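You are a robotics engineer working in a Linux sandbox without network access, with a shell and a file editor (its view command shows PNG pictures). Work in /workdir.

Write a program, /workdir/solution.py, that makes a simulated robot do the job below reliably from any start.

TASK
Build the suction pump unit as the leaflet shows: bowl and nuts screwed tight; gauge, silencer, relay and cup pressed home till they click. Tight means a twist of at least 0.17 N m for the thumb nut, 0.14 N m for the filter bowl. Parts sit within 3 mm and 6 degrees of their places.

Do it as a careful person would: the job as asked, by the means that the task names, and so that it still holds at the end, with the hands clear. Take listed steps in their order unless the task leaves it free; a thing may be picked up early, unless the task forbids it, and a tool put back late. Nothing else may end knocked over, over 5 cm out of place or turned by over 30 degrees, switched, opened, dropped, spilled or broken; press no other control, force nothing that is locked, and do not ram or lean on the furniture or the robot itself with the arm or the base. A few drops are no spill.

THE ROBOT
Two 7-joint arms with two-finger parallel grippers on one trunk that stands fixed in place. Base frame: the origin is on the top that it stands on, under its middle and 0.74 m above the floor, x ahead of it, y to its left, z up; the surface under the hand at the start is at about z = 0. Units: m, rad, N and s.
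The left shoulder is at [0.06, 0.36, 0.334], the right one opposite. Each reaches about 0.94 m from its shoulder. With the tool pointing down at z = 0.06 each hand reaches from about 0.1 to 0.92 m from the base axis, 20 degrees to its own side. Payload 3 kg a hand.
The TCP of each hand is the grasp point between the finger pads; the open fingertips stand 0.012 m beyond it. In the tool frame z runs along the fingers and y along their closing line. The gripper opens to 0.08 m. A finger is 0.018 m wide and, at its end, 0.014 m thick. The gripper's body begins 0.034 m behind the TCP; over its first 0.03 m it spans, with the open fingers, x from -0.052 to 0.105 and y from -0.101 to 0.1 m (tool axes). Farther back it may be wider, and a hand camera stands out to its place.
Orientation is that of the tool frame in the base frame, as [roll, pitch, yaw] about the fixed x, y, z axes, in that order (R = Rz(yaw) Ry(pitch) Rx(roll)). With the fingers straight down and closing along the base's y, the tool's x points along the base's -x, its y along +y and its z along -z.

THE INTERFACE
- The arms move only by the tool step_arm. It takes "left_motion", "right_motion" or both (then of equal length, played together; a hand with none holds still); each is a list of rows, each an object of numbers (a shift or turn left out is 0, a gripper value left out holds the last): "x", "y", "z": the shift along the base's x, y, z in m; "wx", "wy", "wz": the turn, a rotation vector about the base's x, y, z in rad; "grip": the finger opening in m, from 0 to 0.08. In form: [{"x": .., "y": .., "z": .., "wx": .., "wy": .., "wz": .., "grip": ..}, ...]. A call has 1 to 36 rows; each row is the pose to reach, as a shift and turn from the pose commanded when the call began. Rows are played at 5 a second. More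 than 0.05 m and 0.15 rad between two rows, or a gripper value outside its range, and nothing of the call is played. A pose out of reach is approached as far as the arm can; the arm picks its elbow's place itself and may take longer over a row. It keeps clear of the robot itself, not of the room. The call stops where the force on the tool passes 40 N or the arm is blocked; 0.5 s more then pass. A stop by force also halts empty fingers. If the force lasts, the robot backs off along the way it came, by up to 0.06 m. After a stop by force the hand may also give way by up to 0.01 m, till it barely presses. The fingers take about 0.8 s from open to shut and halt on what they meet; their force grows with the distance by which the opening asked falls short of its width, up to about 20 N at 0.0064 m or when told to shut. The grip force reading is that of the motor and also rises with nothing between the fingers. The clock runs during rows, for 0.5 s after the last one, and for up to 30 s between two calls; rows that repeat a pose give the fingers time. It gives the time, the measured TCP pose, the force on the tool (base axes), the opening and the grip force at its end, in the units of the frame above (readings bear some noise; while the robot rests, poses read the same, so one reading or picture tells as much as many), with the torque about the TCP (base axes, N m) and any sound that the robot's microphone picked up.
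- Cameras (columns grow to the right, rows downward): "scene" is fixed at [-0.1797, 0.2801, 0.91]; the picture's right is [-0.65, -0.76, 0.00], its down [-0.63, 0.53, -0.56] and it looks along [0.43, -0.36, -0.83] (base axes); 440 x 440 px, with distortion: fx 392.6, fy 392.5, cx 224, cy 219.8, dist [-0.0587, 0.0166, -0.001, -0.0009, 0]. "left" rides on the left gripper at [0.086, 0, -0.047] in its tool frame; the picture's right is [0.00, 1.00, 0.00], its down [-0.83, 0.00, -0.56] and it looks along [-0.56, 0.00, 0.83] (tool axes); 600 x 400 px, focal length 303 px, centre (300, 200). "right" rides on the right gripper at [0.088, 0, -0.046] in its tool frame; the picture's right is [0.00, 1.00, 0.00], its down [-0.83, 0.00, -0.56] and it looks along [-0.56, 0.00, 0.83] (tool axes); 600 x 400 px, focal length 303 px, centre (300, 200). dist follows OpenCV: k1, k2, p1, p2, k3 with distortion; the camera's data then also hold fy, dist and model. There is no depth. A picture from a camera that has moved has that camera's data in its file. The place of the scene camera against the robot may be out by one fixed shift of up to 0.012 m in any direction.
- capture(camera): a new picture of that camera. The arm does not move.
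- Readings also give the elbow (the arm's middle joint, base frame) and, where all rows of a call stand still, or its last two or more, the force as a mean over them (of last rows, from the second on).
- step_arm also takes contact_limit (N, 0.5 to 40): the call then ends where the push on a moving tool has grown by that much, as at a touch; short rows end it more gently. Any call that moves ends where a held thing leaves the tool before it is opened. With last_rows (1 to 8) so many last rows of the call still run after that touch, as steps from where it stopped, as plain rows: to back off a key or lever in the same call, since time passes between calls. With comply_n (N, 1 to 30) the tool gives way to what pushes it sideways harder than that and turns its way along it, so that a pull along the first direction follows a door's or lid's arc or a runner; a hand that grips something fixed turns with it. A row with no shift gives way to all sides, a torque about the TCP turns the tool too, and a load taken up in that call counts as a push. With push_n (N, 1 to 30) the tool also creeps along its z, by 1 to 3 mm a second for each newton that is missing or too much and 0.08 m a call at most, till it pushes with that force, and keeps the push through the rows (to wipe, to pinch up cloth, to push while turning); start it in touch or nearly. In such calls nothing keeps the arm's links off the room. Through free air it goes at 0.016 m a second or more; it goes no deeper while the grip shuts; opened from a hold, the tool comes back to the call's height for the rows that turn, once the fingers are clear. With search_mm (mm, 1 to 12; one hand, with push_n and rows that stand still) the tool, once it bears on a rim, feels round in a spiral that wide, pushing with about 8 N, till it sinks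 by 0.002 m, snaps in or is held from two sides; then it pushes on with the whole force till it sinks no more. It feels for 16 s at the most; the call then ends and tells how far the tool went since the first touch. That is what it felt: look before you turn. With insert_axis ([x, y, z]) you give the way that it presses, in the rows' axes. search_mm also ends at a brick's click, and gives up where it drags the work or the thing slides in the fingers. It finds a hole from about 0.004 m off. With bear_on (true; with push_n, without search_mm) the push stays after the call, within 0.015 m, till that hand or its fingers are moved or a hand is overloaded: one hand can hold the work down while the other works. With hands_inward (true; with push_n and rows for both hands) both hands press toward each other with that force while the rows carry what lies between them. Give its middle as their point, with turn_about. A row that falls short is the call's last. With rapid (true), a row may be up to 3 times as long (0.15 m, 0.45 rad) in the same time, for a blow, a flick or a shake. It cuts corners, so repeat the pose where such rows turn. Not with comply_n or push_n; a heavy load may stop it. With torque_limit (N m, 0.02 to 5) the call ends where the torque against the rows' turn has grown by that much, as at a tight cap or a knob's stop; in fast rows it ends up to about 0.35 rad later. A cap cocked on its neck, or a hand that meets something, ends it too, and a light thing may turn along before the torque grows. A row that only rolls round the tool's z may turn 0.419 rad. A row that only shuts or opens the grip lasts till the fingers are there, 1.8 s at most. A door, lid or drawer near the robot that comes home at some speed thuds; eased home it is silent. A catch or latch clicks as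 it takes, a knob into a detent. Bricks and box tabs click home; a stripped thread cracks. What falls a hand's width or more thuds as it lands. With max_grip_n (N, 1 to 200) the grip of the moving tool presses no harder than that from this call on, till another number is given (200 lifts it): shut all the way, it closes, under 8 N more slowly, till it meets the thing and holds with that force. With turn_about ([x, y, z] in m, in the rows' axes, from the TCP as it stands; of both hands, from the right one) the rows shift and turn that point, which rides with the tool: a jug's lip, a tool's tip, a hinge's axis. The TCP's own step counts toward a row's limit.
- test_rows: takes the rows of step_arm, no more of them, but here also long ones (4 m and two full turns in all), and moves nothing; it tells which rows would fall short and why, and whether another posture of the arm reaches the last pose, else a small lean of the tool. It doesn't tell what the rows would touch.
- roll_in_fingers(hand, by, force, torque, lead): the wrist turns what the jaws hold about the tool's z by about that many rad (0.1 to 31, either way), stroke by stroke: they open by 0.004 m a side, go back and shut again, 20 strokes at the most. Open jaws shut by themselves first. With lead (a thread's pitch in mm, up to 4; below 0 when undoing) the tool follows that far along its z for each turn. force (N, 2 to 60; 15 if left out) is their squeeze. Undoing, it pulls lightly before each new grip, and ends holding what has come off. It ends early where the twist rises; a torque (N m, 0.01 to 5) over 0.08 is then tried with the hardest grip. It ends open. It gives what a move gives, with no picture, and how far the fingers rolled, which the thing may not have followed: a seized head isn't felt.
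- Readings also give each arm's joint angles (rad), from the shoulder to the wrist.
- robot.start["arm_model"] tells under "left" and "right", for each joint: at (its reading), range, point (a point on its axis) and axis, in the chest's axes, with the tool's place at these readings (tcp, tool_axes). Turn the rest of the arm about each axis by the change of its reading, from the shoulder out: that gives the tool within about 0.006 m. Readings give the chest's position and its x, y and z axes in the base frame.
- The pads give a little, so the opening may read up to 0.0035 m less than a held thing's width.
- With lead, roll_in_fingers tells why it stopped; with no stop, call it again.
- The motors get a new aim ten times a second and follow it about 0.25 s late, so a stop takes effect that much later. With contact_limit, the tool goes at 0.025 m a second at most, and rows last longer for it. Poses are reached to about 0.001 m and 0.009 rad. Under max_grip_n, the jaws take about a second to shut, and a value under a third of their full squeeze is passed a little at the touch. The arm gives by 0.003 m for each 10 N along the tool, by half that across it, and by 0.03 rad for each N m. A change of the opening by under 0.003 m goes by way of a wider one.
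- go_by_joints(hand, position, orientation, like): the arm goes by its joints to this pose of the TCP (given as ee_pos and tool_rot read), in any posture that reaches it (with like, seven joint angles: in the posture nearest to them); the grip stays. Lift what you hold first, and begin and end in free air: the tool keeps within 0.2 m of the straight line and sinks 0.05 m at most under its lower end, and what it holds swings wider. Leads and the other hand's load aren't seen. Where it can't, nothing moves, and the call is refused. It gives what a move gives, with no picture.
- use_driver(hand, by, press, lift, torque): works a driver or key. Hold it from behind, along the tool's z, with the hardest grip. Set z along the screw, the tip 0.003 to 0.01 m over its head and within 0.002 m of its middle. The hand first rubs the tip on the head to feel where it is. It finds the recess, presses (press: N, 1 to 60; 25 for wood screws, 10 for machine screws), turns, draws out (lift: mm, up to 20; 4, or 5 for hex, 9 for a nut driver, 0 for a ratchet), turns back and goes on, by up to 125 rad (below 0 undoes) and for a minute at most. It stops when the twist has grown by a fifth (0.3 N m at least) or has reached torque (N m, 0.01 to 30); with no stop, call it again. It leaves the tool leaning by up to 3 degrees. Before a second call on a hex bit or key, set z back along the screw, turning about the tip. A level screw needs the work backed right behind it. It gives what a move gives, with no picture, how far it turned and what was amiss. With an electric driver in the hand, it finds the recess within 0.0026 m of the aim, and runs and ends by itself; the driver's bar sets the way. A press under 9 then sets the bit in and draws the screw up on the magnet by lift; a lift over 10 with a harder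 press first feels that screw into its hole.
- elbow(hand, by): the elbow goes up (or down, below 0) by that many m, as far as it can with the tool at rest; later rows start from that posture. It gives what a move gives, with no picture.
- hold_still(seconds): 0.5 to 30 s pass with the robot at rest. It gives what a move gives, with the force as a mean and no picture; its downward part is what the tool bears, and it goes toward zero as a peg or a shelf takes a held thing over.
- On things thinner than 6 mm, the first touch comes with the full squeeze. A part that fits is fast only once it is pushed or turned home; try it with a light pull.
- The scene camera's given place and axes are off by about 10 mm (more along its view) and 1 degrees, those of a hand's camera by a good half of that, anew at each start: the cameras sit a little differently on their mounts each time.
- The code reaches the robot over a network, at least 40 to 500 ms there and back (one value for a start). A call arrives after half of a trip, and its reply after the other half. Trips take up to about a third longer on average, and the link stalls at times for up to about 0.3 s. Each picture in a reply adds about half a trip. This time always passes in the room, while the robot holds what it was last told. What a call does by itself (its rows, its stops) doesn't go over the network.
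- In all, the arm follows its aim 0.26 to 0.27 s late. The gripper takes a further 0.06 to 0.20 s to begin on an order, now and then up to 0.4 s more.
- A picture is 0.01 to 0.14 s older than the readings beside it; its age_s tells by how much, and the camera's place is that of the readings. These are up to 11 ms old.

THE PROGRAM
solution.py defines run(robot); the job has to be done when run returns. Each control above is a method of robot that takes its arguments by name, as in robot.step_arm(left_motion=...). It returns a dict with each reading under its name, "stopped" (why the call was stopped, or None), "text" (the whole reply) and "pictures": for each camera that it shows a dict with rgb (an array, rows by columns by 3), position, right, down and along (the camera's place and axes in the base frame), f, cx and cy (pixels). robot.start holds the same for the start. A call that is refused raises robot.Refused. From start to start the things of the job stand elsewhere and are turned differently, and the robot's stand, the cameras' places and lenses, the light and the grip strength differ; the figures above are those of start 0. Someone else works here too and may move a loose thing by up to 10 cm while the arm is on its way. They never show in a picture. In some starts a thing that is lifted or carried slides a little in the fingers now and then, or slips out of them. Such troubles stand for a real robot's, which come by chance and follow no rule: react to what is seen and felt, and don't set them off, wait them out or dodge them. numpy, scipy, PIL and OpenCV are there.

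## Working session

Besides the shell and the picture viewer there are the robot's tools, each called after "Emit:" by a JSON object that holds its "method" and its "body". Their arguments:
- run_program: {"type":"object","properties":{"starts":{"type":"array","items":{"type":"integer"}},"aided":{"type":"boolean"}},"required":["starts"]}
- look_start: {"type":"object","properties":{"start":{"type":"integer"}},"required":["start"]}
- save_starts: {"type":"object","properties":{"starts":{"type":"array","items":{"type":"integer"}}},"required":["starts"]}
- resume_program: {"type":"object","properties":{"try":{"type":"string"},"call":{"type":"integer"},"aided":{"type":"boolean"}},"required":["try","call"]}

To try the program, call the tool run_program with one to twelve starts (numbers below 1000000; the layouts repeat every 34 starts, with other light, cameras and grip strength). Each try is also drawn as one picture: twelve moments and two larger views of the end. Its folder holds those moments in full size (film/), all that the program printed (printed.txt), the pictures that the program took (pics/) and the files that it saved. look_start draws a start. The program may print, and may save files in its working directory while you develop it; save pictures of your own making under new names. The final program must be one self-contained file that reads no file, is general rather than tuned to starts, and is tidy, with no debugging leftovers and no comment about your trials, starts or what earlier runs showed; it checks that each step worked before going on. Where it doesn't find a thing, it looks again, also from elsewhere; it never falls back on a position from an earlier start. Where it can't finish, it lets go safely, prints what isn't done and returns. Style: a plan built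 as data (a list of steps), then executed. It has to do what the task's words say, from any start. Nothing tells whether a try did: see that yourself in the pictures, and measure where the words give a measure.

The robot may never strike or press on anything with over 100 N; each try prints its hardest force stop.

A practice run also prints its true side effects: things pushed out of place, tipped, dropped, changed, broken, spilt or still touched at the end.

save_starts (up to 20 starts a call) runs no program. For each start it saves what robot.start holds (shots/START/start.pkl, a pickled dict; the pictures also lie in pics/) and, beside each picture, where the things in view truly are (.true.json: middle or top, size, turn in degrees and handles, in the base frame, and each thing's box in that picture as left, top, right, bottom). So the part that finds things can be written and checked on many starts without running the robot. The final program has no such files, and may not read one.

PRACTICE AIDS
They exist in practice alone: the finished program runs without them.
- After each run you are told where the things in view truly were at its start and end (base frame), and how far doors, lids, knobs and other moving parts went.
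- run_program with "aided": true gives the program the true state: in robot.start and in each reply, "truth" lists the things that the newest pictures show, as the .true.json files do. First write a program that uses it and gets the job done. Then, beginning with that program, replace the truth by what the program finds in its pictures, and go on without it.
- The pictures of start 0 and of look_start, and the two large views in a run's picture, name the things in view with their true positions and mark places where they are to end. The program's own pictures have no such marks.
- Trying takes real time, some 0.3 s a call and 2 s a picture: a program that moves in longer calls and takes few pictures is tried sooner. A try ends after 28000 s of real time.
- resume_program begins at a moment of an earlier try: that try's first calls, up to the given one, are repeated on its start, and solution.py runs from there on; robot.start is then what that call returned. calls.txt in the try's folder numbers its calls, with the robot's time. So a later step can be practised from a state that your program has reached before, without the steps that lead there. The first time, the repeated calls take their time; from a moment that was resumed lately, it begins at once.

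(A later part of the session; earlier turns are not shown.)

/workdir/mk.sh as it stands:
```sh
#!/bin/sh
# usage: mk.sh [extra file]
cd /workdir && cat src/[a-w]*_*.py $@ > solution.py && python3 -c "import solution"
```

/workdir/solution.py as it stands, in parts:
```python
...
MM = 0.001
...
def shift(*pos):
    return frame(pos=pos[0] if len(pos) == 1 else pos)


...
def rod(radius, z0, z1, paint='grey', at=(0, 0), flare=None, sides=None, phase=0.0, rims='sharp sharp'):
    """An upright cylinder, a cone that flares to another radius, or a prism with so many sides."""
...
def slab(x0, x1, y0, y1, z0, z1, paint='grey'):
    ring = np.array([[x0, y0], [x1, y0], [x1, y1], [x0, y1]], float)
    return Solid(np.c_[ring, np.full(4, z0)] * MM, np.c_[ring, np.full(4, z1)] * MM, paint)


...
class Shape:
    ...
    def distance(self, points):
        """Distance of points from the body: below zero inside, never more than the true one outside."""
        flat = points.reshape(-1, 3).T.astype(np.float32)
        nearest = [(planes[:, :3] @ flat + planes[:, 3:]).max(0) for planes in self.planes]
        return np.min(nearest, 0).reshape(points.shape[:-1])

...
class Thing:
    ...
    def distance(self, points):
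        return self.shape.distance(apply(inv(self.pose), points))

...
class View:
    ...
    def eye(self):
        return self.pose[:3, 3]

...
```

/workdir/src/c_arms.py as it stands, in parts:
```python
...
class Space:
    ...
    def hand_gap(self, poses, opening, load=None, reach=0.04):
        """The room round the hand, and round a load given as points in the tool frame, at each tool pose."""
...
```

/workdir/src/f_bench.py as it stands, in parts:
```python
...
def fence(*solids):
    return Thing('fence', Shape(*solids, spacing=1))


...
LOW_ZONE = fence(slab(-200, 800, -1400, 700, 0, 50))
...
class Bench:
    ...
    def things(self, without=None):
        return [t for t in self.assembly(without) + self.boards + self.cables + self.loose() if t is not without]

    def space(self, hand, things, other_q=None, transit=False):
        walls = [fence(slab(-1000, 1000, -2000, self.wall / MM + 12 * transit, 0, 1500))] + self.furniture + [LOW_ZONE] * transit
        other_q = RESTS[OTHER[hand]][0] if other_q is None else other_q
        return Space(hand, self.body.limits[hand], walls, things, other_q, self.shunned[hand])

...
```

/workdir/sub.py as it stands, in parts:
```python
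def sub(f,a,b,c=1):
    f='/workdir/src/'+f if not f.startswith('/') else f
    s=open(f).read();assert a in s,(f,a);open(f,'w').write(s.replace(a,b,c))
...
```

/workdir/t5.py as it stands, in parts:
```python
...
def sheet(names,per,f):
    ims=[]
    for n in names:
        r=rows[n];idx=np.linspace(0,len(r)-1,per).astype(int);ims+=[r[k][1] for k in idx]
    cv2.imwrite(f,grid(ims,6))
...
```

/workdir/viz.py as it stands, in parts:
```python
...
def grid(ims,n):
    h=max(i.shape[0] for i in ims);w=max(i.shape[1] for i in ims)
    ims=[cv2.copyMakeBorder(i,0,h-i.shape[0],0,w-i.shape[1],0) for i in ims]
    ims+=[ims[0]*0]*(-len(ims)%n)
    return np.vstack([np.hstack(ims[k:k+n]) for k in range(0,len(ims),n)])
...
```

```bash
cd /workdir; sed -i 's/\btrials\b/brood/g' src/g_planner.py; awk 'length>125 {print FILENAME":"FNR": "$0}' src/[a-w]*_*.py
```

```text
src/b_shapes.py:27:                     *[s for x, r in ((-38, 4.7), (40, 3.7)) for s in (rod(r + 6, 8, 28.3, 'wood', (x, 72)), mouth(r, 28.3, (x, 72)))])
src/b_shapes.py:28: PANEL = Shape(slab(0, 100, 0, 460, 0, 12, 'wood'), slab(1, 74, 17, 83, 12, 62, 'steel'), slab(1, 74, 107, 173, 12, 62, 'steel'),
src/b_shapes.py:114:               rod(7.8, 16, 40, 'bronze', rims='sharp soft'), rod(7.8, 40, 44, 'bronze', flare=4.9, rims='joined soft'), spacing=0.003),
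src/b_shapes.py:121:               rod(11.9, 17, 20.5, 'sky', flare=7.3, rims='joined sharp'), rod(7.3, 20.5, 28, 'sky', flare=13.5, rims='joined sharp'), spacing=0.003),
src/c_arms.py:180:         gap = np.minimum(np.interp(guard, (-0.1, 0.009, 0.02), (-0.101, 0.008, 0.04)), probes[..., 2].min(1)).clip(None, reach)
src/c_arms.py:311:                 via = root + random.uniform(0, 0.7) * (ends[1 - side] - root) + random.normal(0, 0.3, 7) - 0.15 * np.eye(7)[1]
src/d2_colour.py:12:     'dial': (0.02, -0.03, 0.09, 0.04, -0.45, 2), 'grey': (0.0, -0.005, 0.05, 0.04, -0.6, 2), 'steel': (-0.01, 0.03, 0.07, 0.06, -0.65, 2),
src/d4_room.py:50:     pads = Thing('pads', Shape(*[block(17.5, 9.15, -5.6, 9.23, 'dark', (0, s * (half + 4.575))) for s in (1, -1)]), view.tool)
src/f_bench.py:64:         walls = [fence(slab(-1000, 1000, -2000, self.wall / MM + 12 * transit, 0, 1500))] + self.furniture + [LOW_ZONE] * transit
src/f_bench.py:248:             options = [[locate(leaflet, views, (0.54, y, -1.8), (0.72, y + 0.08, -1.35)) for y in self.wall + ticks(0.2, 0.1) + 0.4],
src/f_bench.py:324:         self.boards = [fit(board, views, (4, 3, 2), FLAT, self.things(board)) if board.distance(lead.centre) < 0.06 else board
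src/g_planner.py:105:             gaps[live] = np.minimum(gaps[live], space.hand_gap(shift(height * ways[live]) @ tools[live], opening, reach=0.008))
src/g_planner.py:169:     free = (pose for pose in poses[np.argsort(costs)[:1500]] if all(t.distance(apply(pose, sole)).min() > 0.004 for t in others))
src/g_planner.py:342:         prices = [sum(g.cost + HANDOVER_COST for g in tail) + sum((g.slant / 0.52) ** 2 for g in tail[-1:]) for tail in tails]
src/g_planner.py:346:             starts = [(g.cost + costs.min(), hand, g) for g in every if len(costs := self.pick_poses(g)[1]) for hand in HANDS]
src/h_skills.py:312:         for spots, (price, rot) in product(np.array_split(bench.free_spots(held.name)[:400:4], 5), enumerate((held.lie, DOWN))):
```

```bash
cd /workdir; ./mk.sh; cp solution.py /tmp/before.py; python3 - <<'E'
from sub import *
N='\n'
sub('b_shapes.py',"(40, 3.7)) for s in","(40, 3.7))\n"+' '*22+"for s in")
sub('b_shapes.py',"""'steel'), slab(1, 74, 107, 173, 12, 62, 'steel'),
              slab(1, 72, 195, 455, 12, 66, 'hole'), rod(19, 62, 78, 'dark', (50, 50)),
              rod(""","""'steel'),
              slab(1, 74, 107, 173, 12, 62, 'steel'), slab(1, 72, 195, 455, 12, 66, 'hole'),
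              rod(19, 62, 78, 'dark', (50, 50)), rod(""")
sub('b_shapes.py',"flare=4.9, rims='joined soft'), spacing","flare=4.9, rims='joined soft'),\n"+' '*14+"spacing")
sub('b_shapes.py',"rims='joined sharp'), rod(7.3,","rims='joined sharp'),\n"+' '*14+"rod(7.3,")
sub('c_arms.py',"(-0.101, 0.008, 0.04)), probes","(-0.101, 0.008, 0.04)),\n"+' '*25+"probes")
sub('c_arms.py',"via = root + random.uniform(0, 0.7) * (ends[1 - side] - root) + random.normal(0, 0.3, 7) - 0.15 * np.eye(7)[1]","via = (root + random.uniform(0, 0.7) * (ends[1 - side] - root)\n"+' '*23+"+ random.normal(0, 0.3, 7) - 0.15 * np.eye(7)[1])")
sub('d2_colour.py',"""-0.6, 2), 'steel': (-0.01, 0.03, 0.07, 0.06, -0.65, 2),
    'hole'""","""-0.6, 2),
    'steel': (-0.01, 0.03, 0.07, 0.06, -0.65, 2), 'hole'""")
sub('d4_room.py',"(half + 4.575))) for s in","(half + 4.575)))\n"+' '*33+"for s in")
sub('f_bench.py',"walls = [fence(slab(-1000, 1000, -2000, self.wall / MM + 12 * transit, 0, 1500))] + self.furniture + [LOW_ZONE] * transit","walls = ([fence(slab(-1000, 1000, -2000, self.wall / MM + 12 * transit, 0, 1500))]\n"+' '*17+"+ self.furniture + [LOW_ZONE] * transit)")
sub('f_bench.py',"-1.35)) for y in","-1.35))\n"+' '*24+"for y in")
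sub('f_bench.py',"""self.things(board)) if board.distance(lead.centre) < 0.06 else board
                       for""","""self.things(board))
                       if board.distance(lead.centre) < 0.06 else board for""")
sub('g_planner.py',"np.minimum(gaps[live], space.hand_gap(shift(height","np.minimum(gaps[live],\n"+' '*36+"space.hand_gap(shift(height")
sub('g_planner.py',"[:1500]] if all","[:1500]]\n"+' '*12+"if all")
sub('g_planner.py',"tail[-1:]) for tail in tails]","tail[-1:])\n"+' '*18+"for tail in tails]")
sub('g_planner.py',"hand, g) for g in every if len(costs","hand, g)\n"+' '*22+"for g in every if len(costs")
sub('h_skills.py',"[:400:4], 5), enumerate","[:400:4], 5),\n"+' '*43+"enumerate")
E
./mk.sh; python3 -c "
import ast
print(ast.dump(ast.parse(open('/tmp/before.py').read()))==ast.dump(ast.parse(open('/workdir/solution.py').read())))"; awk 'length>125' solution.py | wc -l; rm -rf src_old8; cp -r src src_old8; cp solution.py keep/solution_v8.py; ./dry.sh fake.py 3 | cut -c1-200; df -h /workdir | tail -1
```

```text
True
0
3 cpu43 sim1572 calls515 routes116/0(4s) LIMIT(7 -0.05)
/dev/vda        252G  9.2G   72G  12% /
```

Emit:
{"method": "run_program", "body": {"starts": [1020,1021,1022,1023,1024,1025,1026,1027,1028,1029,1030,1031], "aided": false}}

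```text
start 1020: the program ran to its end; ended at 1764 s after 814 calls; force stops 0; side effects: none; picture: runs/038_start1020/film.png
truly, at the start (base frame, m): pump chassis middle [0.261, -0.126, 0.041], turned -86.0 degrees; rubber pad middle [0.021, 0.151, 0.006], turned 150.0 degrees; vacuum pump middle [0.106, 0.16, 0.03], turned -146.0 degrees; clamp plate middle [0.385, 0.128, 0.023], turned -88.0 degrees; filter element middle [0.366, -0.443, 0.009], turned -2.0 degrees; valve coil middle [0.292, -0.369, 0.023], turned 57.0 degrees; thumb nut middle [0.325, 0.113, 0.015], turned -98.0 degrees; thumb nut middle [0.28, 0.083, 0.015], turned 155.0 degrees; thumb nut middle [0.256, 0.277, 0.007], turned -77.0 degrees; filter bowl middle [0.109, -0.144, 0.024], turned -139.0 degrees; vacuum gauge middle [0.418, -0.301, 0.014], turned -41.0 degrees; bronze silencer middle [0.168, -0.449, 0.008], turned 123.0 degrees; relay middle [0.422, -0.102, 0.016], turned 37.0 degrees; suction cup middle [0.387, -0.497, 0.014], turned -135.0 degrees; leaflet middle [0.596, -0.185, 0.154], turned -88.0 degrees; small parts board middle [0.285, -0.345, 0.014], turned -90.0 degrees
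truly, at the end (base frame, m): pump chassis middle [0.26, -0.123, 0.041], turned -87.0 degrees; rubber pad middle [0.3, -0.072, 0.015], turned -177.0 degrees; vacuum pump middle [0.299, -0.071, 0.051], turned -88.0 degrees; clamp plate middle [0.3, -0.072, 0.045], turned -87.0 degrees; filter element middle [0.22, -0.151, 0.048], turned -50.0 degrees; valve coil middle [0.223, -0.217, 0.052], turned 59.0 degrees; thumb nut middle [0.302, -0.121, 0.054], turned -156.0 degrees; thumb nut middle [0.223, -0.217, 0.073], turned 128.0 degrees; thumb nut middle [0.297, -0.021, 0.054], turned 153.0 degrees; filter bowl middle [0.22, -0.151, 0.049], turned -45.0 degrees; vacuum gauge middle [0.216, -0.081, 0.038], turned -144.0 degrees; bronze silencer middle [0.305, -0.173, 0.037], turned 173.0 degrees; relay middle [0.307, -0.218, 0.035], turned -177.0 degrees; suction cup middle [0.213, -0.028, 0.047], turned -170.0 degrees
The pump unit is built.

start 1021: the program ran to its end; ended at 1518 s after 716 calls; force stops 0; side effects: none; picture: runs/038_start1021/film.png
truly, at the start (base frame, m): pump chassis middle [0.275, -0.19, 0.041], turned 8.0 degrees; rubber pad middle [0.394, 0.218, 0.006], turned 83.0 degrees; vacuum pump middle [0.435, -0.041, 0.035], turned 118.0 degrees; clamp plate middle [0.44, 0.075, 0.023], turned -89.0 degrees; filter element middle [0.459, -0.289, 0.015], turned -77.0 degrees; thumb nut middle [0.47, -0.198, 0.007], turned 173.0 degrees; thumb nut middle [0.278, 0.027, 0.015], turned 141.0 degrees; thumb nut middle [0.119, -0.022, 0.007], turned -149.0 degrees; filter bowl middle [0.253, -0.351, 0.032], turned 63.0 degrees; vacuum gauge middle [0.439, -0.481, 0.021], turned -54.0 degrees; bronze silencer middle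 [0.426, -0.541, 0.008], turned 13.0 degrees; relay middle [0.285, 0.116, 0.024], turned -160.0 degrees; suction cup middle [0.35, -0.491, 0.014], turned -147.0 degrees; leaflet middle [0.645, -0.212, 0.154], turned -84.0 degrees; large parts board middle [0.355, 0.074, 0.01], turned -89.0 degrees; small parts board middle [0.335, -0.395, 0.014], turned -90.0 degrees
truly, at the end (base frame, m): pump chassis middle [0.272, -0.187, 0.041], turned 9.0 degrees; rubber pad middle [0.216, -0.154, 0.015], turned -171.0 degrees; vacuum pump middle [0.216, -0.153, 0.051], turned -171.0 degrees; clamp plate middle [0.216, -0.153, 0.045], turned 8.0 degrees; filter element middle [0.304, -0.226, 0.048], turned -52.0 degrees; valve coil middle [0.37, -0.215, 0.052], turned 4.0 degrees; thumb nut middle [0.369, -0.215, 0.073], turned 132.0 degrees; thumb nut middle [0.266, -0.146, 0.054], turned 132.0 degrees; thumb nut middle [0.167, -0.161, 0.054], turned -169.0 degrees; filter bowl middle [0.303, -0.225, 0.049], turned 124.0 degrees; vacuum gauge middle [0.234, -0.236, 0.038], turned -135.0 degrees; bronze silencer middle [0.317, -0.138, 0.037], turned -39.0 degrees; relay middle [0.362, -0.131, 0.035], turned -171.0 degrees; suction cup middle [0.182, -0.244, 0.047], turned -179.0 degrees
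The pump unit is built.

start 1022: the program ran to its end; ended at 1691 s after 706 calls; force stops 0; side effects: none; picture: runs/038_start1022/film.png
truly, at the start (base frame, m): pump chassis middle [0.318, -0.122, 0.041], turned -89.0 degrees; rubber pad middle [0.32, 0.286, 0.006], turned -149.0 degrees; vacuum pump middle [0.281, 0.049, 0.038], turned -70.0 degrees; clamp plate middle [0.43, 0.13, 0.023], turned -90.0 degrees; filter element middle [0.459, -0.197, 0.015], turned -169.0 degrees; valve coil middle [0.124, -0.251, 0.015], turned 65.0 degrees; thumb nut middle [0.209, -0.004, 0.007], turned -108.0 degrees; thumb nut middle [0.133, 0.113, 0.007], turned -100.0 degrees; thumb nut middle [0.269, 0.125, 0.015], turned 113.0 degrees; filter bowl middle [0.443, -0.06, 0.024], turned -93.0 degrees; vacuum gauge middle [0.221, -0.395, 0.021], turned -13.0 degrees; bronze silencer middle [0.212, -0.135, 0.022], turned -76.0 degrees; relay middle [0.169, -0.163, 0.016], turned 165.0 degrees; suction cup middle [0.426, -0.494, 0.014], turned 52.0 degrees; leaflet middle [0.631, -0.097, 0.154], turned -97.0 degrees; small parts board middle [0.351, -0.349, 0.014], turned -95.0 degrees
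truly, at the end (base frame, m): pump chassis middle [0.317, -0.12, 0.041], turned -89.0 degrees; rubber pad middle [0.358, -0.069, 0.015], turned -179.0 degrees; vacuum pump middle [0.358, -0.069, 0.051], turned 2.0 degrees; clamp plate middle [0.359, -0.069, 0.045], turned -89.0 degrees; filter element middle [0.276, -0.146, 0.048], turned 156.0 degrees; valve coil middle [0.276, -0.213, 0.052], turned 160.0 degrees; thumb nut middle [0.359, -0.119, 0.054], turned -68.0 degrees; thumb nut middle [0.276, -0.213, 0.073], turned -118.0 degrees; thumb nut middle [0.357, -0.019, 0.054], turned 44.0 degrees; filter bowl middle [0.275, -0.146, 0.049], turned 0.0 degrees; vacuum gauge middle [0.274, -0.076, 0.038], turned -5.0 degrees; bronze silencer middle [0.359, -0.171, 0.037], turned -72.0 degrees; relay middle [0.36, -0.216, 0.035], turned 1.0 degrees; suction cup middle [0.273, -0.023, 0.047], turned -2.0 degrees
The pump unit is built.

start 1023: the program ran to its end; ended at 1578 s after 737 calls; force stops 0; side effects: none; picture: runs/038_start1023/film.png
truly, at the start (base frame, m): pump chassis middle [0.314, -0.363, 0.041], turned -94.0 degrees; rubber pad middle [0.121, -0.181, 0.006], turned -126.0 degrees; vacuum pump middle [0.097, -0.222, 0.03], turned 109.0 degrees; clamp plate middle [0.43, -0.12, 0.023], turned -90.0 degrees; filter element middle [0.519, -0.664, 0.015], turned -97.0 degrees; valve coil middle [0.4, -0.712, 0.015], turned -57.0 degrees; thumb nut middle [0.433, -0.012, 0.01], turned 92.0 degrees; thumb nut middle [0.105, -0.057, 0.007], turned 12.0 degrees; thumb nut middle [0.329, -0.028, 0.015], turned -155.0 degrees; vacuum gauge middle [0.163, -0.507, 0.021], turned -41.0 degrees; bronze silencer middle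 [0.47, -0.333, 0.022], turned -58.0 degrees; relay middle [0.312, 0.027, 0.016], turned 121.0 degrees; small parts board middle [0.335, -0.595, 0.014], turned -90.0 degrees; leaflet middle [0.64, -0.308, 0.154], turned -96.0 degrees; red plug middle [0.41, 0.074, 0.008], turned -90.0 degrees; red plug middle [0.41, 0.146, 0.008], turned -90.0 degrees
truly, at the end (base frame, m): pump chassis middle [0.315, -0.36, 0.041], turned -95.0 degrees; rubber pad middle [0.361, -0.313, 0.015], turned -95.0 degrees; vacuum pump middle [0.362, -0.315, 0.051], turned 85.0 degrees; clamp plate middle [0.362, -0.314, 0.045], turned -95.0 degrees; filter element middle [0.271, -0.382, 0.048], turned 19.0 degrees; valve coil middle [0.265, -0.449, 0.052], turned -150.0 degrees; thumb nut middle [0.357, -0.363, 0.054], turned 108.0 degrees; thumb nut middle [0.365, -0.264, 0.054], turned 87.0 degrees; thumb nut middle [0.265, -0.448, 0.073], turned 133.0 degrees; filter bowl middle [0.271, -0.381, 0.049], turned -179.0 degrees; vacuum gauge middle [0.277, -0.312, 0.038], turned 51.0 degrees; bronze silencer middle [0.352, -0.415, 0.037], turned -92.0 degrees; relay middle [0.349, -0.46, 0.035], turned 85.0 degrees; suction cup middle [0.281, -0.259, 0.047], turned -166.0 degrees
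The pump unit is built.

start 1024: the program ran to its end; ended at 1403 s after 657 calls; force stops 0; side effects: none; picture: runs/038_start1024/film.png
truly, at the start (base frame, m): pump chassis middle [0.309, -0.115, 0.041], turned -97.0 degrees; rubber pad middle [0.14, 0.017, 0.006], turned -71.0 degrees; vacuum pump middle [0.118, 0.238, 0.03], turned 105.0 degrees; clamp plate middle [0.43, 0.13, 0.023], turned -90.0 degrees; filter element middle [0.461, -0.016, 0.015], turned -121.0 degrees; valve coil middle [0.084, -0.194, 0.015], turned -45.0 degrees; thumb nut middle [0.328, 0.128, 0.015], turned 124.0 degrees; thumb nut middle [0.465, 0.037, 0.015], turned -151.0 degrees; thumb nut middle [0.168, -0.126, 0.007], turned 170.0 degrees; filter bowl middle [0.463, -0.085, 0.024], turned -107.0 degrees; vacuum gauge middle [0.449, -0.317, 0.029], turned -115.0 degrees; bronze silencer middle [0.322, -0.288, 0.016], turned 59.0 degrees; relay middle [0.3, 0.289, 0.016], turned -36.0 degrees; leaflet middle [0.618, -0.214, 0.154], turned -90.0 degrees; red plug middle [0.41, 0.324, 0.008], turned -90.0 degrees; red plug middle [0.41, 0.396, 0.008], turned -90.0 degrees
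truly, at the end (base frame, m): pump chassis middle [0.309, -0.114, 0.041], turned -97.0 degrees; rubber pad middle [0.357, -0.069, 0.015], turned 173.0 degrees; vacuum pump middle [0.356, -0.069, 0.051], turned -96.0 degrees; clamp plate middle [0.357, -0.069, 0.045], turned -97.0 degrees; filter element middle [0.264, -0.134, 0.048], turned -164.0 degrees; valve coil middle [0.257, -0.201, 0.052], turned -16.0 degrees; thumb nut middle [0.351, -0.119, 0.054], turned 52.0 degrees; thumb nut middle [0.363, -0.019, 0.054], turned -173.0 degrees; thumb nut middle [0.257, -0.2, 0.073], turned 119.0 degrees; filter bowl middle [0.265, -0.134, 0.049], turned -176.0 degrees; vacuum gauge middle [0.273, -0.064, 0.038], turned -94.0 degrees; bronze silencer middle [0.345, -0.17, 0.037], turned 4.0 degrees; relay middle [0.34, -0.215, 0.035], turned -7.0 degrees; suction cup middle [0.279, -0.012, 0.047], turned 43.0 degrees
The pump unit is built.

start 1025: the program ran to its end; ended at 1863 s after 887 calls; force stops 0; side effects: none; picture: runs/038_start1025/film.png
truly, at the start (base frame, m): pump chassis middle [0.243, -0.174, 0.041], turned -91.0 degrees; rubber pad middle [0.213, -0.009, 0.013], turned 56.0 degrees; vacuum pump middle [0.132, 0.229, 0.03], turned -25.0 degrees; clamp plate middle [0.43, 0.08, 0.023], turned -90.0 degrees; filter element middle [0.403, -0.237, 0.015], turned 71.0 degrees; valve coil middle [0.491, -0.447, 0.015], turned -168.0 degrees; thumb nut middle [0.331, 0.163, 0.015], turned 161.0 degrees; thumb nut middle [0.38, -0.004, 0.015], turned -174.0 degrees; thumb nut middle [0.121, 0.001, 0.007], turned 97.0 degrees; filter bowl middle [0.43, -0.505, 0.017], turned -8.0 degrees; vacuum gauge middle [0.444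, -0.17, 0.021], turned 120.0 degrees; bronze silencer middle [0.298, -0.517, 0.022], turned -14.0 degrees; relay middle [0.318, 0.102, 0.024], turned -31.0 degrees; suction cup middle [0.365, -0.373, 0.022], turned -78.0 degrees; leaflet middle [0.643, -0.071, 0.154], turned -84.0 degrees; large parts board middle [0.345, 0.08, 0.01], turned -90.0 degrees
truly, at the end (base frame, m): pump chassis middle [0.243, -0.172, 0.041], turned -92.0 degrees; rubber pad middle [0.287, -0.124, 0.015], turned 89.0 degrees; vacuum pump middle [0.286, -0.124, 0.051], turned -2.0 degrees; clamp plate middle [0.286, -0.123, 0.045], turned -91.0 degrees; filter element middle [0.2, -0.195, 0.048], turned 17.0 degrees; valve coil middle [0.199, -0.263, 0.052], turned -130.0 degrees; thumb nut middle [0.198, -0.263, 0.073], turned -137.0 degrees; thumb nut middle [0.285, -0.173, 0.054], turned 89.0 degrees; thumb nut middle [0.288, -0.073, 0.054], turned 91.0 degrees; filter bowl middle [0.2, -0.196, 0.049], turned 82.0 degrees; vacuum gauge middle [0.202, -0.126, 0.038], turned 126.0 degrees; bronze silencer middle [0.283, -0.225, 0.037], turned -24.0 degrees; relay middle [0.282, -0.27, 0.035], turned 178.0 degrees; suction cup middle [0.204, -0.073, 0.047], turned -124.0 degrees
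The pump unit is built.

start 1026: the program ran to its end; ended at 1091 s after 457 calls; force stops 0; side effects: none; picture: runs/038_start1026/film.png
truly, at the start (base frame, m): pump chassis middle [0.31, -0.17, 0.041], turned -90.0 degrees; rubber pad middle [0.157, -0.071, 0.006], turned 14.0 degrees; vacuum pump middle [0.447, -0.151, 0.03], turned 140.0 degrees; clamp plate middle [0.447, 0.075, 0.023], turned -90.0 degrees; filter element middle [0.421, -0.322, 0.015], turned -24.0 degrees; thumb nut middle [0.266, 0.096, 0.015], turned -122.0 degrees; filter bowl middle [0.294, -0.408, 0.032], turned 99.0 degrees; vacuum gauge middle [0.359, -0.34, 0.018], turned -178.0 degrees; bronze silencer middle [0.174, -0.268, 0.022], turned -112.0 degrees; relay middle [0.191, -0.175, 0.016], turned -152.0 degrees; suction cup middle [0.111, -0.216, 0.014], turned 19.0 degrees; leaflet middle [0.631, -0.134, 0.154], turned -88.0 degrees; large parts board middle [0.362, 0.075, 0.01], turned -90.0 degrees; small parts board middle [0.243, -0.402, 0.014], turned -97.0 degrees
truly, at the end (base frame, m): pump chassis middle [0.311, -0.169, 0.041], turned -90.0 degrees; filter element middle [0.421, -0.322, 0.015], turned -24.0 degrees; valve coil middle [0.091, -0.484, 0.013], turned -31.0 degrees; filter bowl middle [0.295, -0.407, 0.032], turned 98.0 degrees; bronze silencer middle [0.174, -0.268, 0.022], turned -112.0 degrees; suction cup middle [0.111, -0.216, 0.014], turned 19.0 degrees
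Stopped: the hands have no room at the valve coil. Not done: valve coil, filter element, thumb nut, filter bowl, bronze silencer, vacuum gauge, suction cup, relay

start 1027: the program ran to its end; ended at 1944 s after 874 calls; force stops 0; side effects: none; picture: runs/038_start1027/film.png
truly, at the start (base frame, m): pump chassis middle [0.301, -0.262, 0.041], turned -95.0 degrees; rubber pad middle [0.452, -0.207, 0.006], turned -83.0 degrees; vacuum pump middle [0.13, 0.082, 0.03], turned 140.0 degrees; clamp plate middle [0.43, -0.02, 0.023], turned -90.0 degrees; filter element middle [0.18, -0.453, 0.015], turned 178.0 degrees; valve coil middle [0.33, -0.616, 0.015], turned -65.0 degrees; thumb nut middle [0.127, -0.204, 0.007], turned 105.0 degrees; thumb nut middle [0.192, 0.141, 0.007], turned -43.0 degrees; thumb nut middle [0.291, 0.137, 0.007], turned 59.0 degrees; filter bowl middle [0.42, -0.559, 0.032], turned 149.0 degrees; vacuum gauge middle [0.456, -0.448, 0.021], turned 38.0 degrees; bronze silencer middle [0.253, -0.455, 0.016], turned 12.0 degrees; relay middle [0.181, -0.241, 0.016], turned -106.0 degrees; small parts board middle [0.335, -0.495, 0.014], turned -90.0 degrees; leaflet middle [0.628, -0.339, 0.154], turned -88.0 degrees; large parts board middle [0.345, -0.02, 0.01], turned -90.0 degrees
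truly, at the end (base frame, m): pump chassis middle [0.301, -0.26, 0.041], turned -96.0 degrees; vacuum pump middle [0.349, -0.215, 0.051], turned 83.0 degrees; clamp plate middle [0.348, -0.215, 0.045], turned -95.0 degrees; filter element middle [0.257, -0.28, 0.048], turned -84.0 degrees; valve coil middle [0.249, -0.347, 0.052], turned -149.0 degrees; thumb nut middle [0.343, -0.265, 0.054], turned 80.0 degrees; thumb nut middle [0.249, -0.347, 0.073], turned 27.0 degrees; thumb nut middle [0.354, -0.166, 0.054], turned -19.0 degrees; filter bowl middle [0.257, -0.281, 0.049], turned 53.0 degrees; vacuum gauge middle [0.264, -0.211, 0.038], turned -20.0 degrees; bronze silencer middle [0.337, -0.317, 0.037], turned -43.0 degrees; relay middle [0.332, -0.361, 0.035], turned -97.0 degrees; suction cup middle [0.27, -0.159, 0.047], turned 33.0 degrees
The pump unit is built.

start 1028: the program ran to its end; ended at 1762 s after 851 calls; force stops 0; side effects: none; picture: runs/038_start1028/film.png
truly, at the start (base frame, m): pump chassis middle [0.302, -0.265, 0.041], turned -93.0 degrees; rubber pad middle [0.107, 0.077, 0.011], turned -53.0 degrees; vacuum pump middle [0.107, 0.007, 0.034], turned 151.0 degrees; clamp plate middle [0.342, 0.0, 0.023], turned -85.0 degrees; filter element middle [0.182, -0.22, 0.015], turned -126.0 degrees; valve coil middle [0.321, -0.599, 0.013], turned 14.0 degrees; thumb nut middle [0.227, -0.099, 0.015], turned 121.0 degrees; thumb nut middle [0.432, -0.182, 0.007], turned 114.0 degrees; thumb nut middle [0.175, 0.035, 0.015], turned 36.0 degrees; vacuum gauge middle [0.432, -0.62, 0.021], turned 79.0 degrees; bronze silencer middle [0.414, -0.4, 0.022], turned -145.0 degrees; relay middle [0.135,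 -0.203, 0.016], turned 151.0 degrees; suction cup middle [0.325, -0.486, 0.022], turned 40.0 degrees; small parts board middle [0.335, -0.495, 0.014], turned -90.0 degrees; leaflet middle [0.644, -0.242, 0.154], turned -94.0 degrees; red plug middle [0.41, 0.174, 0.008], turned -90.0 degrees
truly, at the end (base frame, m): pump chassis middle [0.301, -0.262, 0.041], turned -93.0 degrees; rubber pad middle [0.345, -0.214, 0.015], turned 177.0 degrees; vacuum pump middle [0.346, -0.215, 0.051], turned 177.0 degrees; clamp plate middle [0.346, -0.213, 0.045], turned -92.0 degrees; filter element middle [0.259, -0.285, 0.048], turned -125.0 degrees; valve coil middle [0.255, -0.352, 0.052], turned 4.0 degrees; thumb nut middle [0.343, -0.264, 0.054], turned 148.0 degrees; thumb nut middle [0.255, -0.352, 0.073], turned 72.0 degrees; thumb nut middle [0.348, -0.165, 0.054], turned -119.0 degrees; filter bowl middle [0.258, -0.285, 0.049], turned 81.0 degrees; vacuum gauge middle [0.262, -0.216, 0.038], turned 139.0 degrees; bronze silencer middle [0.341, -0.316, 0.037], turned 147.0 degrees; relay middle [0.339, -0.361, 0.035], turned 86.0 degrees; suction cup middle [0.264, -0.163, 0.047], turned 106.0 degrees
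The pump unit is built.

start 1029: the program ran to its end; ended at 1439 s after 666 calls; force stops 0; side effects: none; picture: runs/038_start1029/film.png
truly, at the start (base frame, m): pump chassis middle [0.306, -0.165, 0.041], turned -87.0 degrees; rubber pad middle [0.17, 0.049, 0.006], turned -66.0 degrees; vacuum pump middle [0.201, 0.221, 0.03], turned -103.0 degrees; clamp plate middle [0.43, 0.08, 0.023], turned -90.0 degrees; filter element middle [0.462, -0.499, 0.015], turned -41.0 degrees; valve coil middle [0.394, -0.51, 0.015], turned 24.0 degrees; thumb nut middle [0.478, -0.075, 0.007], turned -123.0 degrees; thumb nut middle [0.535, 0.14, 0.007], turned -170.0 degrees; thumb nut middle [0.172, -0.2, 0.007], turned -28.0 degrees; filter bowl middle [0.468, -0.341, 0.024], turned 162.0 degrees; vacuum gauge middle [0.177, -0.135, 0.021], turned -154.0 degrees; bronze silencer middle [0.168, -0.441, 0.022], turned 27.0 degrees; relay middle [0.47, -0.225, 0.016], turned 5.0 degrees; suction cup middle [0.216, -0.33, 0.022], turned 28.0 degrees; leaflet middle [0.631, -0.263, 0.154], turned -93.0 degrees; small parts board middle [0.29, -0.397, 0.014], turned -90.0 degrees
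truly, at the end (base frame, m): pump chassis middle [0.304, -0.163, 0.041], turned -88.0 degrees; rubber pad middle [0.344, -0.111, 0.015], turned -178.0 degrees; vacuum pump middle [0.345, -0.112, 0.051], turned -88.0 degrees; clamp plate middle [0.345, -0.113, 0.045], turned -88.0 degrees; filter element middle [0.263, -0.19, 0.048], turned -60.0 degrees; valve coil middle [0.266, -0.257, 0.052], turned -2.0 degrees; thumb nut middle [0.265, -0.257, 0.073], turned 167.0 degrees; thumb nut middle [0.343, -0.062, 0.054], turned 80.0 degrees; thumb nut middle [0.346, -0.162, 0.054], turned -26.0 degrees; filter bowl middle [0.263, -0.19, 0.049], turned 130.0 degrees; vacuum gauge middle [0.261, -0.12, 0.038], turned -116.0 degrees; bronze silencer middle [0.348, -0.214, 0.037], turned 11.0 degrees; relay middle [0.349, -0.259, 0.035], turned -179.0 degrees; suction cup middle [0.259, -0.067, 0.047], turned 106.0 degrees
The pump unit is built.

start 1030: the program ran to its end; ended at 1647 s after 734 calls; force stops 0; side effects: none; picture: runs/038_start1030/film.png
truly, at the start (base frame, m): pump chassis middle [0.31, -0.17, 0.041], turned -90.0 degrees; rubber pad middle [0.429, -0.024, 0.013], turned 54.0 degrees; vacuum pump middle [0.349, 0.215, 0.03], turned -33.0 degrees; clamp plate middle [0.43, 0.08, 0.023], turned -90.0 degrees; filter element middle [0.187, -0.091, 0.015], turned 134.0 degrees; valve coil middle [0.184, -0.398, 0.023], turned 169.0 degrees; thumb nut middle [0.16, 0.058, 0.007], turned 56.0 degrees; thumb nut middle [0.169, -0.212, 0.007], turned 37.0 degrees; thumb nut middle [0.554, 0.184, 0.007], turned 60.0 degrees; filter bowl middle [0.465, -0.523, 0.024], turned -90.0 degrees; vacuum gauge middle [0.254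, -0.467, 0.029], turned 60.0 degrees; bronze silencer middle [0.271, -0.363, 0.016], turned 87.0 degrees; relay middle [0.435, -0.283, 0.016], turned 6.0 degrees; suction cup middle [0.491, -0.362, 0.014], turned -100.0 degrees; leaflet middle [0.635, -0.23, 0.154], turned -91.0 degrees; small parts board middle [0.292, -0.405, 0.014], turned -91.0 degrees
truly, at the end (base frame, m): pump chassis middle [0.308, -0.169, 0.041], turned -90.0 degrees; rubber pad middle [0.35, -0.12, 0.015], turned 90.0 degrees; vacuum pump middle [0.351, -0.119, 0.051], turned 0.0 degrees; clamp plate middle [0.35, -0.12, 0.045], turned -91.0 degrees; filter element middle [0.267, -0.193, 0.048], turned 142.0 degrees; valve coil middle [0.266, -0.26, 0.052], turned 131.0 degrees; thumb nut middle [0.351, -0.069, 0.054], turned 16.0 degrees; thumb nut middle [0.35, -0.169, 0.054], turned -44.0 degrees; thumb nut middle [0.266, -0.261, 0.073], turned -84.0 degrees; filter bowl middle [0.266, -0.194, 0.049], turned -141.0 degrees; vacuum gauge middle [0.267, -0.124, 0.038], turned 45.0 degrees; bronze silencer middle [0.35, -0.221, 0.037], turned -49.0 degrees; relay middle [0.35, -0.266, 0.035], turned 90.0 degrees; suction cup middle [0.267, -0.071, 0.047], turned -44.0 degrees
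The pump unit is built.

start 1031: the program ran to its end; ended at 2875 s after 1519 calls; force stops 0; side effects: none; picture: runs/038_start1031/film.png
truly, at the start (base frame, m): pump chassis middle [0.299, -0.18, 0.041], turned 175.0 degrees; rubber pad middle [0.077, 0.149, 0.006], turned 19.0 degrees; vacuum pump middle [0.343, 0.101, 0.038], turned 14.0 degrees; clamp plate middle [0.43, 0.08, 0.023], turned -90.0 degrees; filter element middle [0.183, -0.357, 0.015], turned 92.0 degrees; thumb nut middle [0.105, -0.015, 0.007], turned -28.0 degrees; thumb nut middle [0.441, 0.187, 0.01], turned 120.0 degrees; thumb nut middle [0.228, 0.088, 0.015], turned 159.0 degrees; filter bowl middle [0.335, -0.529, 0.024], turned 0.0 degrees; vacuum gauge middle [0.497, -0.313, 0.021], turned -87.0 degrees; bronze silencer middle [0.276, -0.376, 0.016], turned -91.0 degrees; relay middle [0.293, -0.06, 0.016], turned -107.0 degrees; suction cup middle [0.405, -0.499, 0.014], turned -66.0 degrees; leaflet middle [0.643, -0.142, 0.154], turned -92.0 degrees; small parts board middle [0.358, -0.376, 0.014], turned -84.0 degrees; large parts board middle [0.345, 0.08, 0.01], turned -90.0 degrees
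truly, at the end (base frame, m): pump chassis middle [0.295, -0.181, 0.041], turned 173.0 degrees; vacuum pump middle [0.34, -0.229, 0.051], turned -7.0 degrees; clamp plate middle [0.339, -0.228, 0.045], turned -6.0 degrees; filter element middle [0.276, -0.136, 0.048], turned 44.0 degrees; valve coil middle [0.209, -0.129, 0.052], turned 166.0 degrees; thumb nut middle [0.29, -0.222, 0.054], turned -155.0 degrees; thumb nut middle [0.39, -0.234, 0.054], turned 50.0 degrees; filter bowl middle [0.335, -0.529, 0.024], turned 0.0 degrees; vacuum gauge middle [0.497, -0.313, 0.021], turned -87.0 degrees; bronze silencer middle [0.276, -0.376, 0.016], turned -91.0 degrees; relay middle [0.293, -0.06, 0.016], turned -107.0 degrees; suction cup middle [0.405, -0.499, 0.014], turned -66.0 degrees
Stopped: no thumb nut was found. Not done: thumb nut, filter bowl, bronze silencer, vacuum gauge, suction cup, relay
```

```bash
cd /workdir; cp -r runs/038_start1031 runs/038_start1026 keep/; ls keep/038_start1031; ls keep/038_start1031/pics | wc -l; head -c 1500 keep/038_start1031/calls.txt; echo; grep -n -i -E "thud|slip|left the" keep/038_start1031/calls.txt | cut -c1-250 | head; cat keep/038_start1031/printed.txt
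```

```text
calls.txt
film
film.png
pics
printed.txt
solution.py
950
1 1.8 s go_by_joints
2 4.4 s go_by_joints
3 7.5 s go_by_joints
4 7.6 s capture
5 10.1 s go_by_joints
6 10.3 s capture
7 12.2 s go_by_joints
8 15.0 s go_by_joints
9 15.1 s capture
10 17.4 s go_by_joints
11 19.2 s go_by_joints
12 19.3 s capture
13 21.9 s go_by_joints
14 23.9 s go_by_joints
15 24.0 s capture
16 26.2 s go_by_joints
17 29.2 s go_by_joints
18 29.3 s capture
19 31.6 s go_by_joints
20 33.6 s go_by_joints
21 35.6 s go_by_joints
22 35.7 s capture
23 38.5 s go_by_joints
24 41.1 s go_by_joints
25 43.1 s go_by_joints
26 43.3 s capture
27 47.1 s go_by_joints
28 51.4 s go_by_joints
29 51.5 s capture
30 52.9 s go_by_joints
31 55.2 s go_by_joints
32 55.3 s capture
33 56.7 s go_by_joints
34 62.0 s go_by_joints
35 62.1 s capture
36 67.1 s go_by_joints
37 67.2 s capture
38 70.5 s go_by_joints
39 72.3 s go_by_joints
40 73.9 s go_by_joints
41 75.1 s go_by_joints
42 75.2 s capture
43 80.0 s go_by_joints
44 80.1 s capture
45 82.2 s go_by_joints
46 82.3 s capture
47 88.1 s go_by_joints
48 89.2 s go_by_joints
49 89.4 s capture
50 104.8 s go_by_joints
51 104.9 s capture
52 106.5 s go_by_joints
53 110.6 s go_by_joints
54 110.7 s capture
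55 115.2 s go_by_joints
56 117.2 s go_by_joints
57 118.3 s step_arm
58 120.2 s go_by_joints
59 122.0 s go_by_joints
60 122.1 s test_rows
61 122.2 s capture
62 122.5 s test_rows
63 126.3 s step_arm
64 128.7 s step_arm
65 130.5 s step_arm
66 135.3 s step_arm
67 138.2 s go_by_joints
68 140.0 s go_by_joints
69 140.2 s test_rows
70 142.6 s go_by_joints
71 144
Stopped: no thumb nut was found. Not done: thumb nut, filter bowl, bronze silencer, vacuum gauge, suction cup, relay
```

View /workdir/runs/038_start1031/film.png

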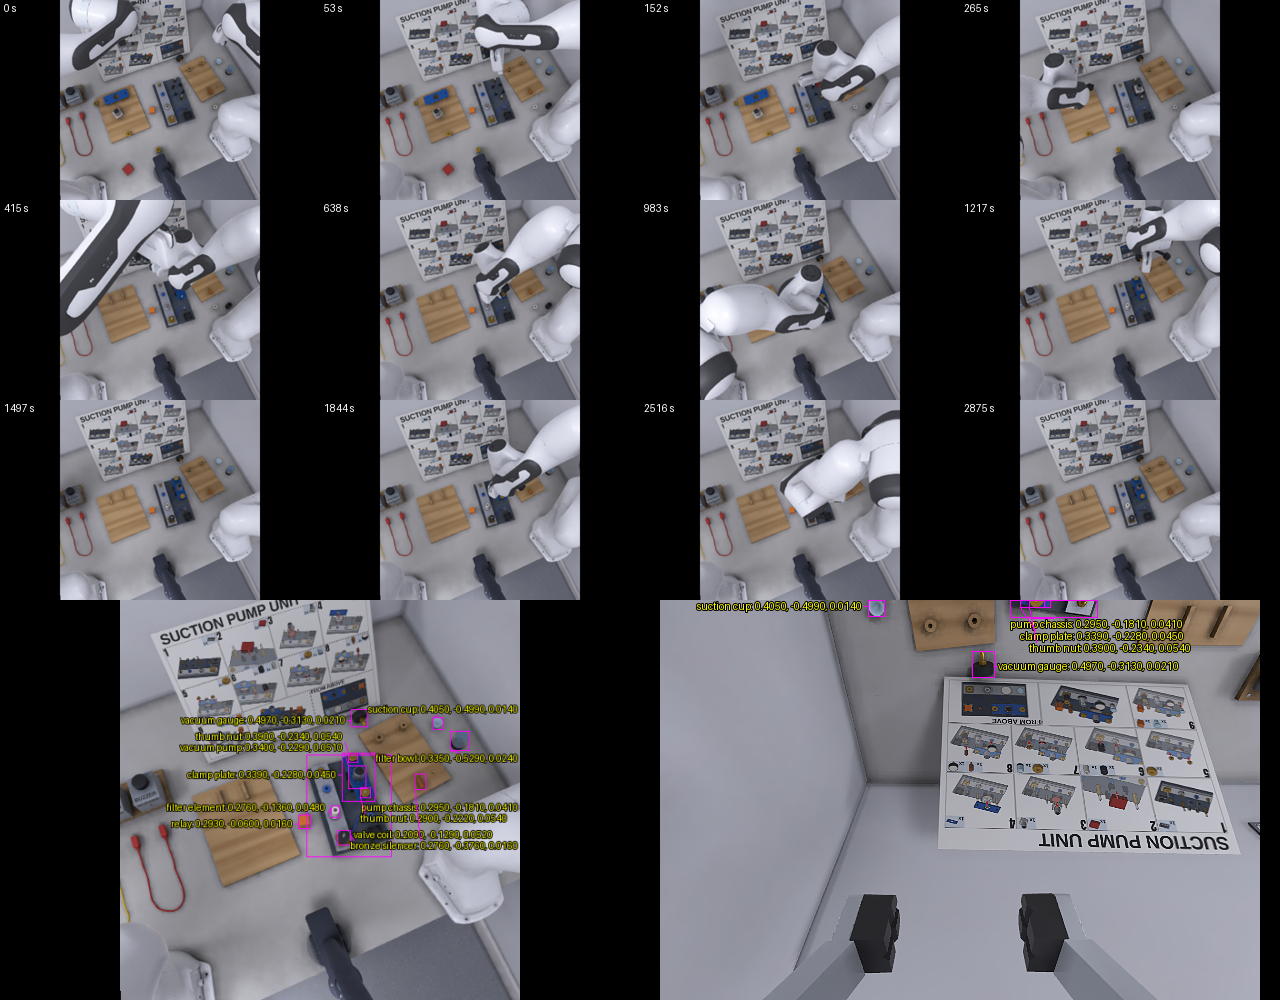

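```bash
cd /workdir; ls keep/038_start1031/pics | sort -n | head -12 | tr '\n' ' '; ls keep/038_start1031/film; cat > sheet.py <<'E'
import sys,glob,os,cv2,numpy as np,json
from viz import grid
d,t0,t1=sys.argv[1],float(sys.argv[2]),float(sys.argv[3]);W=int(sys.argv[4]) if len(sys.argv)>4 else 300
D=f'/workdir/keep/{d}' if os.path.exists(f'/workdir/keep/{d}') else f'/workdir/runs/{d}'
caps=[(int(l.split()[0]),float(l.split()[1])) for l in open(D+'/calls.txt') if 'capture' in l]
F=sorted([f for f in glob.glob(D+'/pics/*.png') if not os.path.basename(f).startswith('000')],key=lambda f:int(os.path.basename(f).split('_')[0]))
print(len(caps),len(F));ims=[]
for (n,t),f in zip(caps,F):
    if t0<=t<=t1:
        im=cv2.resize(cv2.imread(f),(W,W*2//3),interpolation=cv2.INTER_AREA)
        cv2.putText(im,f"{n} {t:.0f}s {os.path.basename(f)[:-4]}",(3,14),0,.45,(0,255,255),1);ims.append(im)
cv2.imwrite('/workdir/pics/sheet.png',grid(ims,1800//W));print(len(ims))
E
python3 sheet.py 038_start1031 245 470; awk '$2>245 && $2<470 {printf "%s:%s:%s ", $1,$2,substr($4,1,4)}' keep/038_start1031/calls.txt
```

```text
000_left.json 000_left.png 000_right.json 000_right.png 000_scene.json 000_scene.png 005_right.json 005_right.png 007_right.json 007_right.png 011_left.json 011_left.png 00_0s.png
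01_53s.png
02_152s.png
03_265s.png
04_415s.png
05_638s.png
06_983s.png
07_1217s.png
08_1497s.png
09_1844s.png
10_2516s.png
11_2875s.png
472 472
21
114:245.3:step 115:245.4:capt 116:248.6:go_b 117:251.6:go_b 118:254.0:go_b 119:254.1:capt 120:257.1:go_b 121:258.9:go_b 122:260.7:go_b 123:260.8:capt 124:264.6:go_b 125:264.7:capt 126:266.7:step 127:271.0:go_b 128:271.1:test 129:271.2:capt 130:271.5:test 131:274.5:step 132:276.9:step 133:278.5:step 134:282.6:step 135:284.0:go_b 136:287.5:go_b 137:287.6:test 138:289.3:go_b 139:293.1:go_b 140:293.2:capt 141:294.6:go_b 142:298.3:go_b 143:298.5:capt 144:300.4:step 145:306.5:step 146:316.4:step 147:317.4:step 148:320.6:step 149:320.7:capt 150:323.3:go_b 151:325.5:go_b 152:327.9:go_b 153:328.0:capt 154:330.9:go_b 155:331.0:capt 156:335.0:go_b 157:335.1:capt 158:340.0:step 159:342.7:go_b 160:345.3:step 161:345.4:test 162:345.5:capt 163:345.8:test 164:349.6:step 165:351.9:step 166:353.1:step 167:354.4:step 168:359.1:step 169:361.9:step 170:363.9:go_b 171:364.0:capt 172:366.4:go_b 173:368.6:go_b 174:368.8:capt 175:371.9:go_b 176:374.3:go_b 177:376.7:go_b 178:379.0:go_b 179:379.1:capt 180:381.3:go_b 181:383.3:go_b 182:383.4:capt 183:388.6:go_b 184:391.2:go_b 185:392.0:step 186:393.8:go_b 187:395.4:go_b 188:395.5:test 189:395.7:capt 190:395.9:test 191:399.4:step 192:401.9:step 193:402.9:step 194:407.4:step 195:409.7:go_b 196:409.8:test 197:412.3:go_b 198:414.6:go_b 199:417.9:go_b 200:418.1:capt 201:420.3:go_b 202:422.8:go_b 203:422.9:capt 204:425.4:step 205:428.7:step 206:429.9:step 207:432.6:step 208:432.7:capt 209:436.2:go_b 210:436.4:capt 211:439.6:go_b 212:440.6:step 213:442.9:go_b 214:445.8:go_b 215:446.0:test 216:448.1:step 217:450.5:step 218:450.6:test 219:454.0:step 220:458.3:step 221:461.7:step 222:464.9:step 223:468.6:step 
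```

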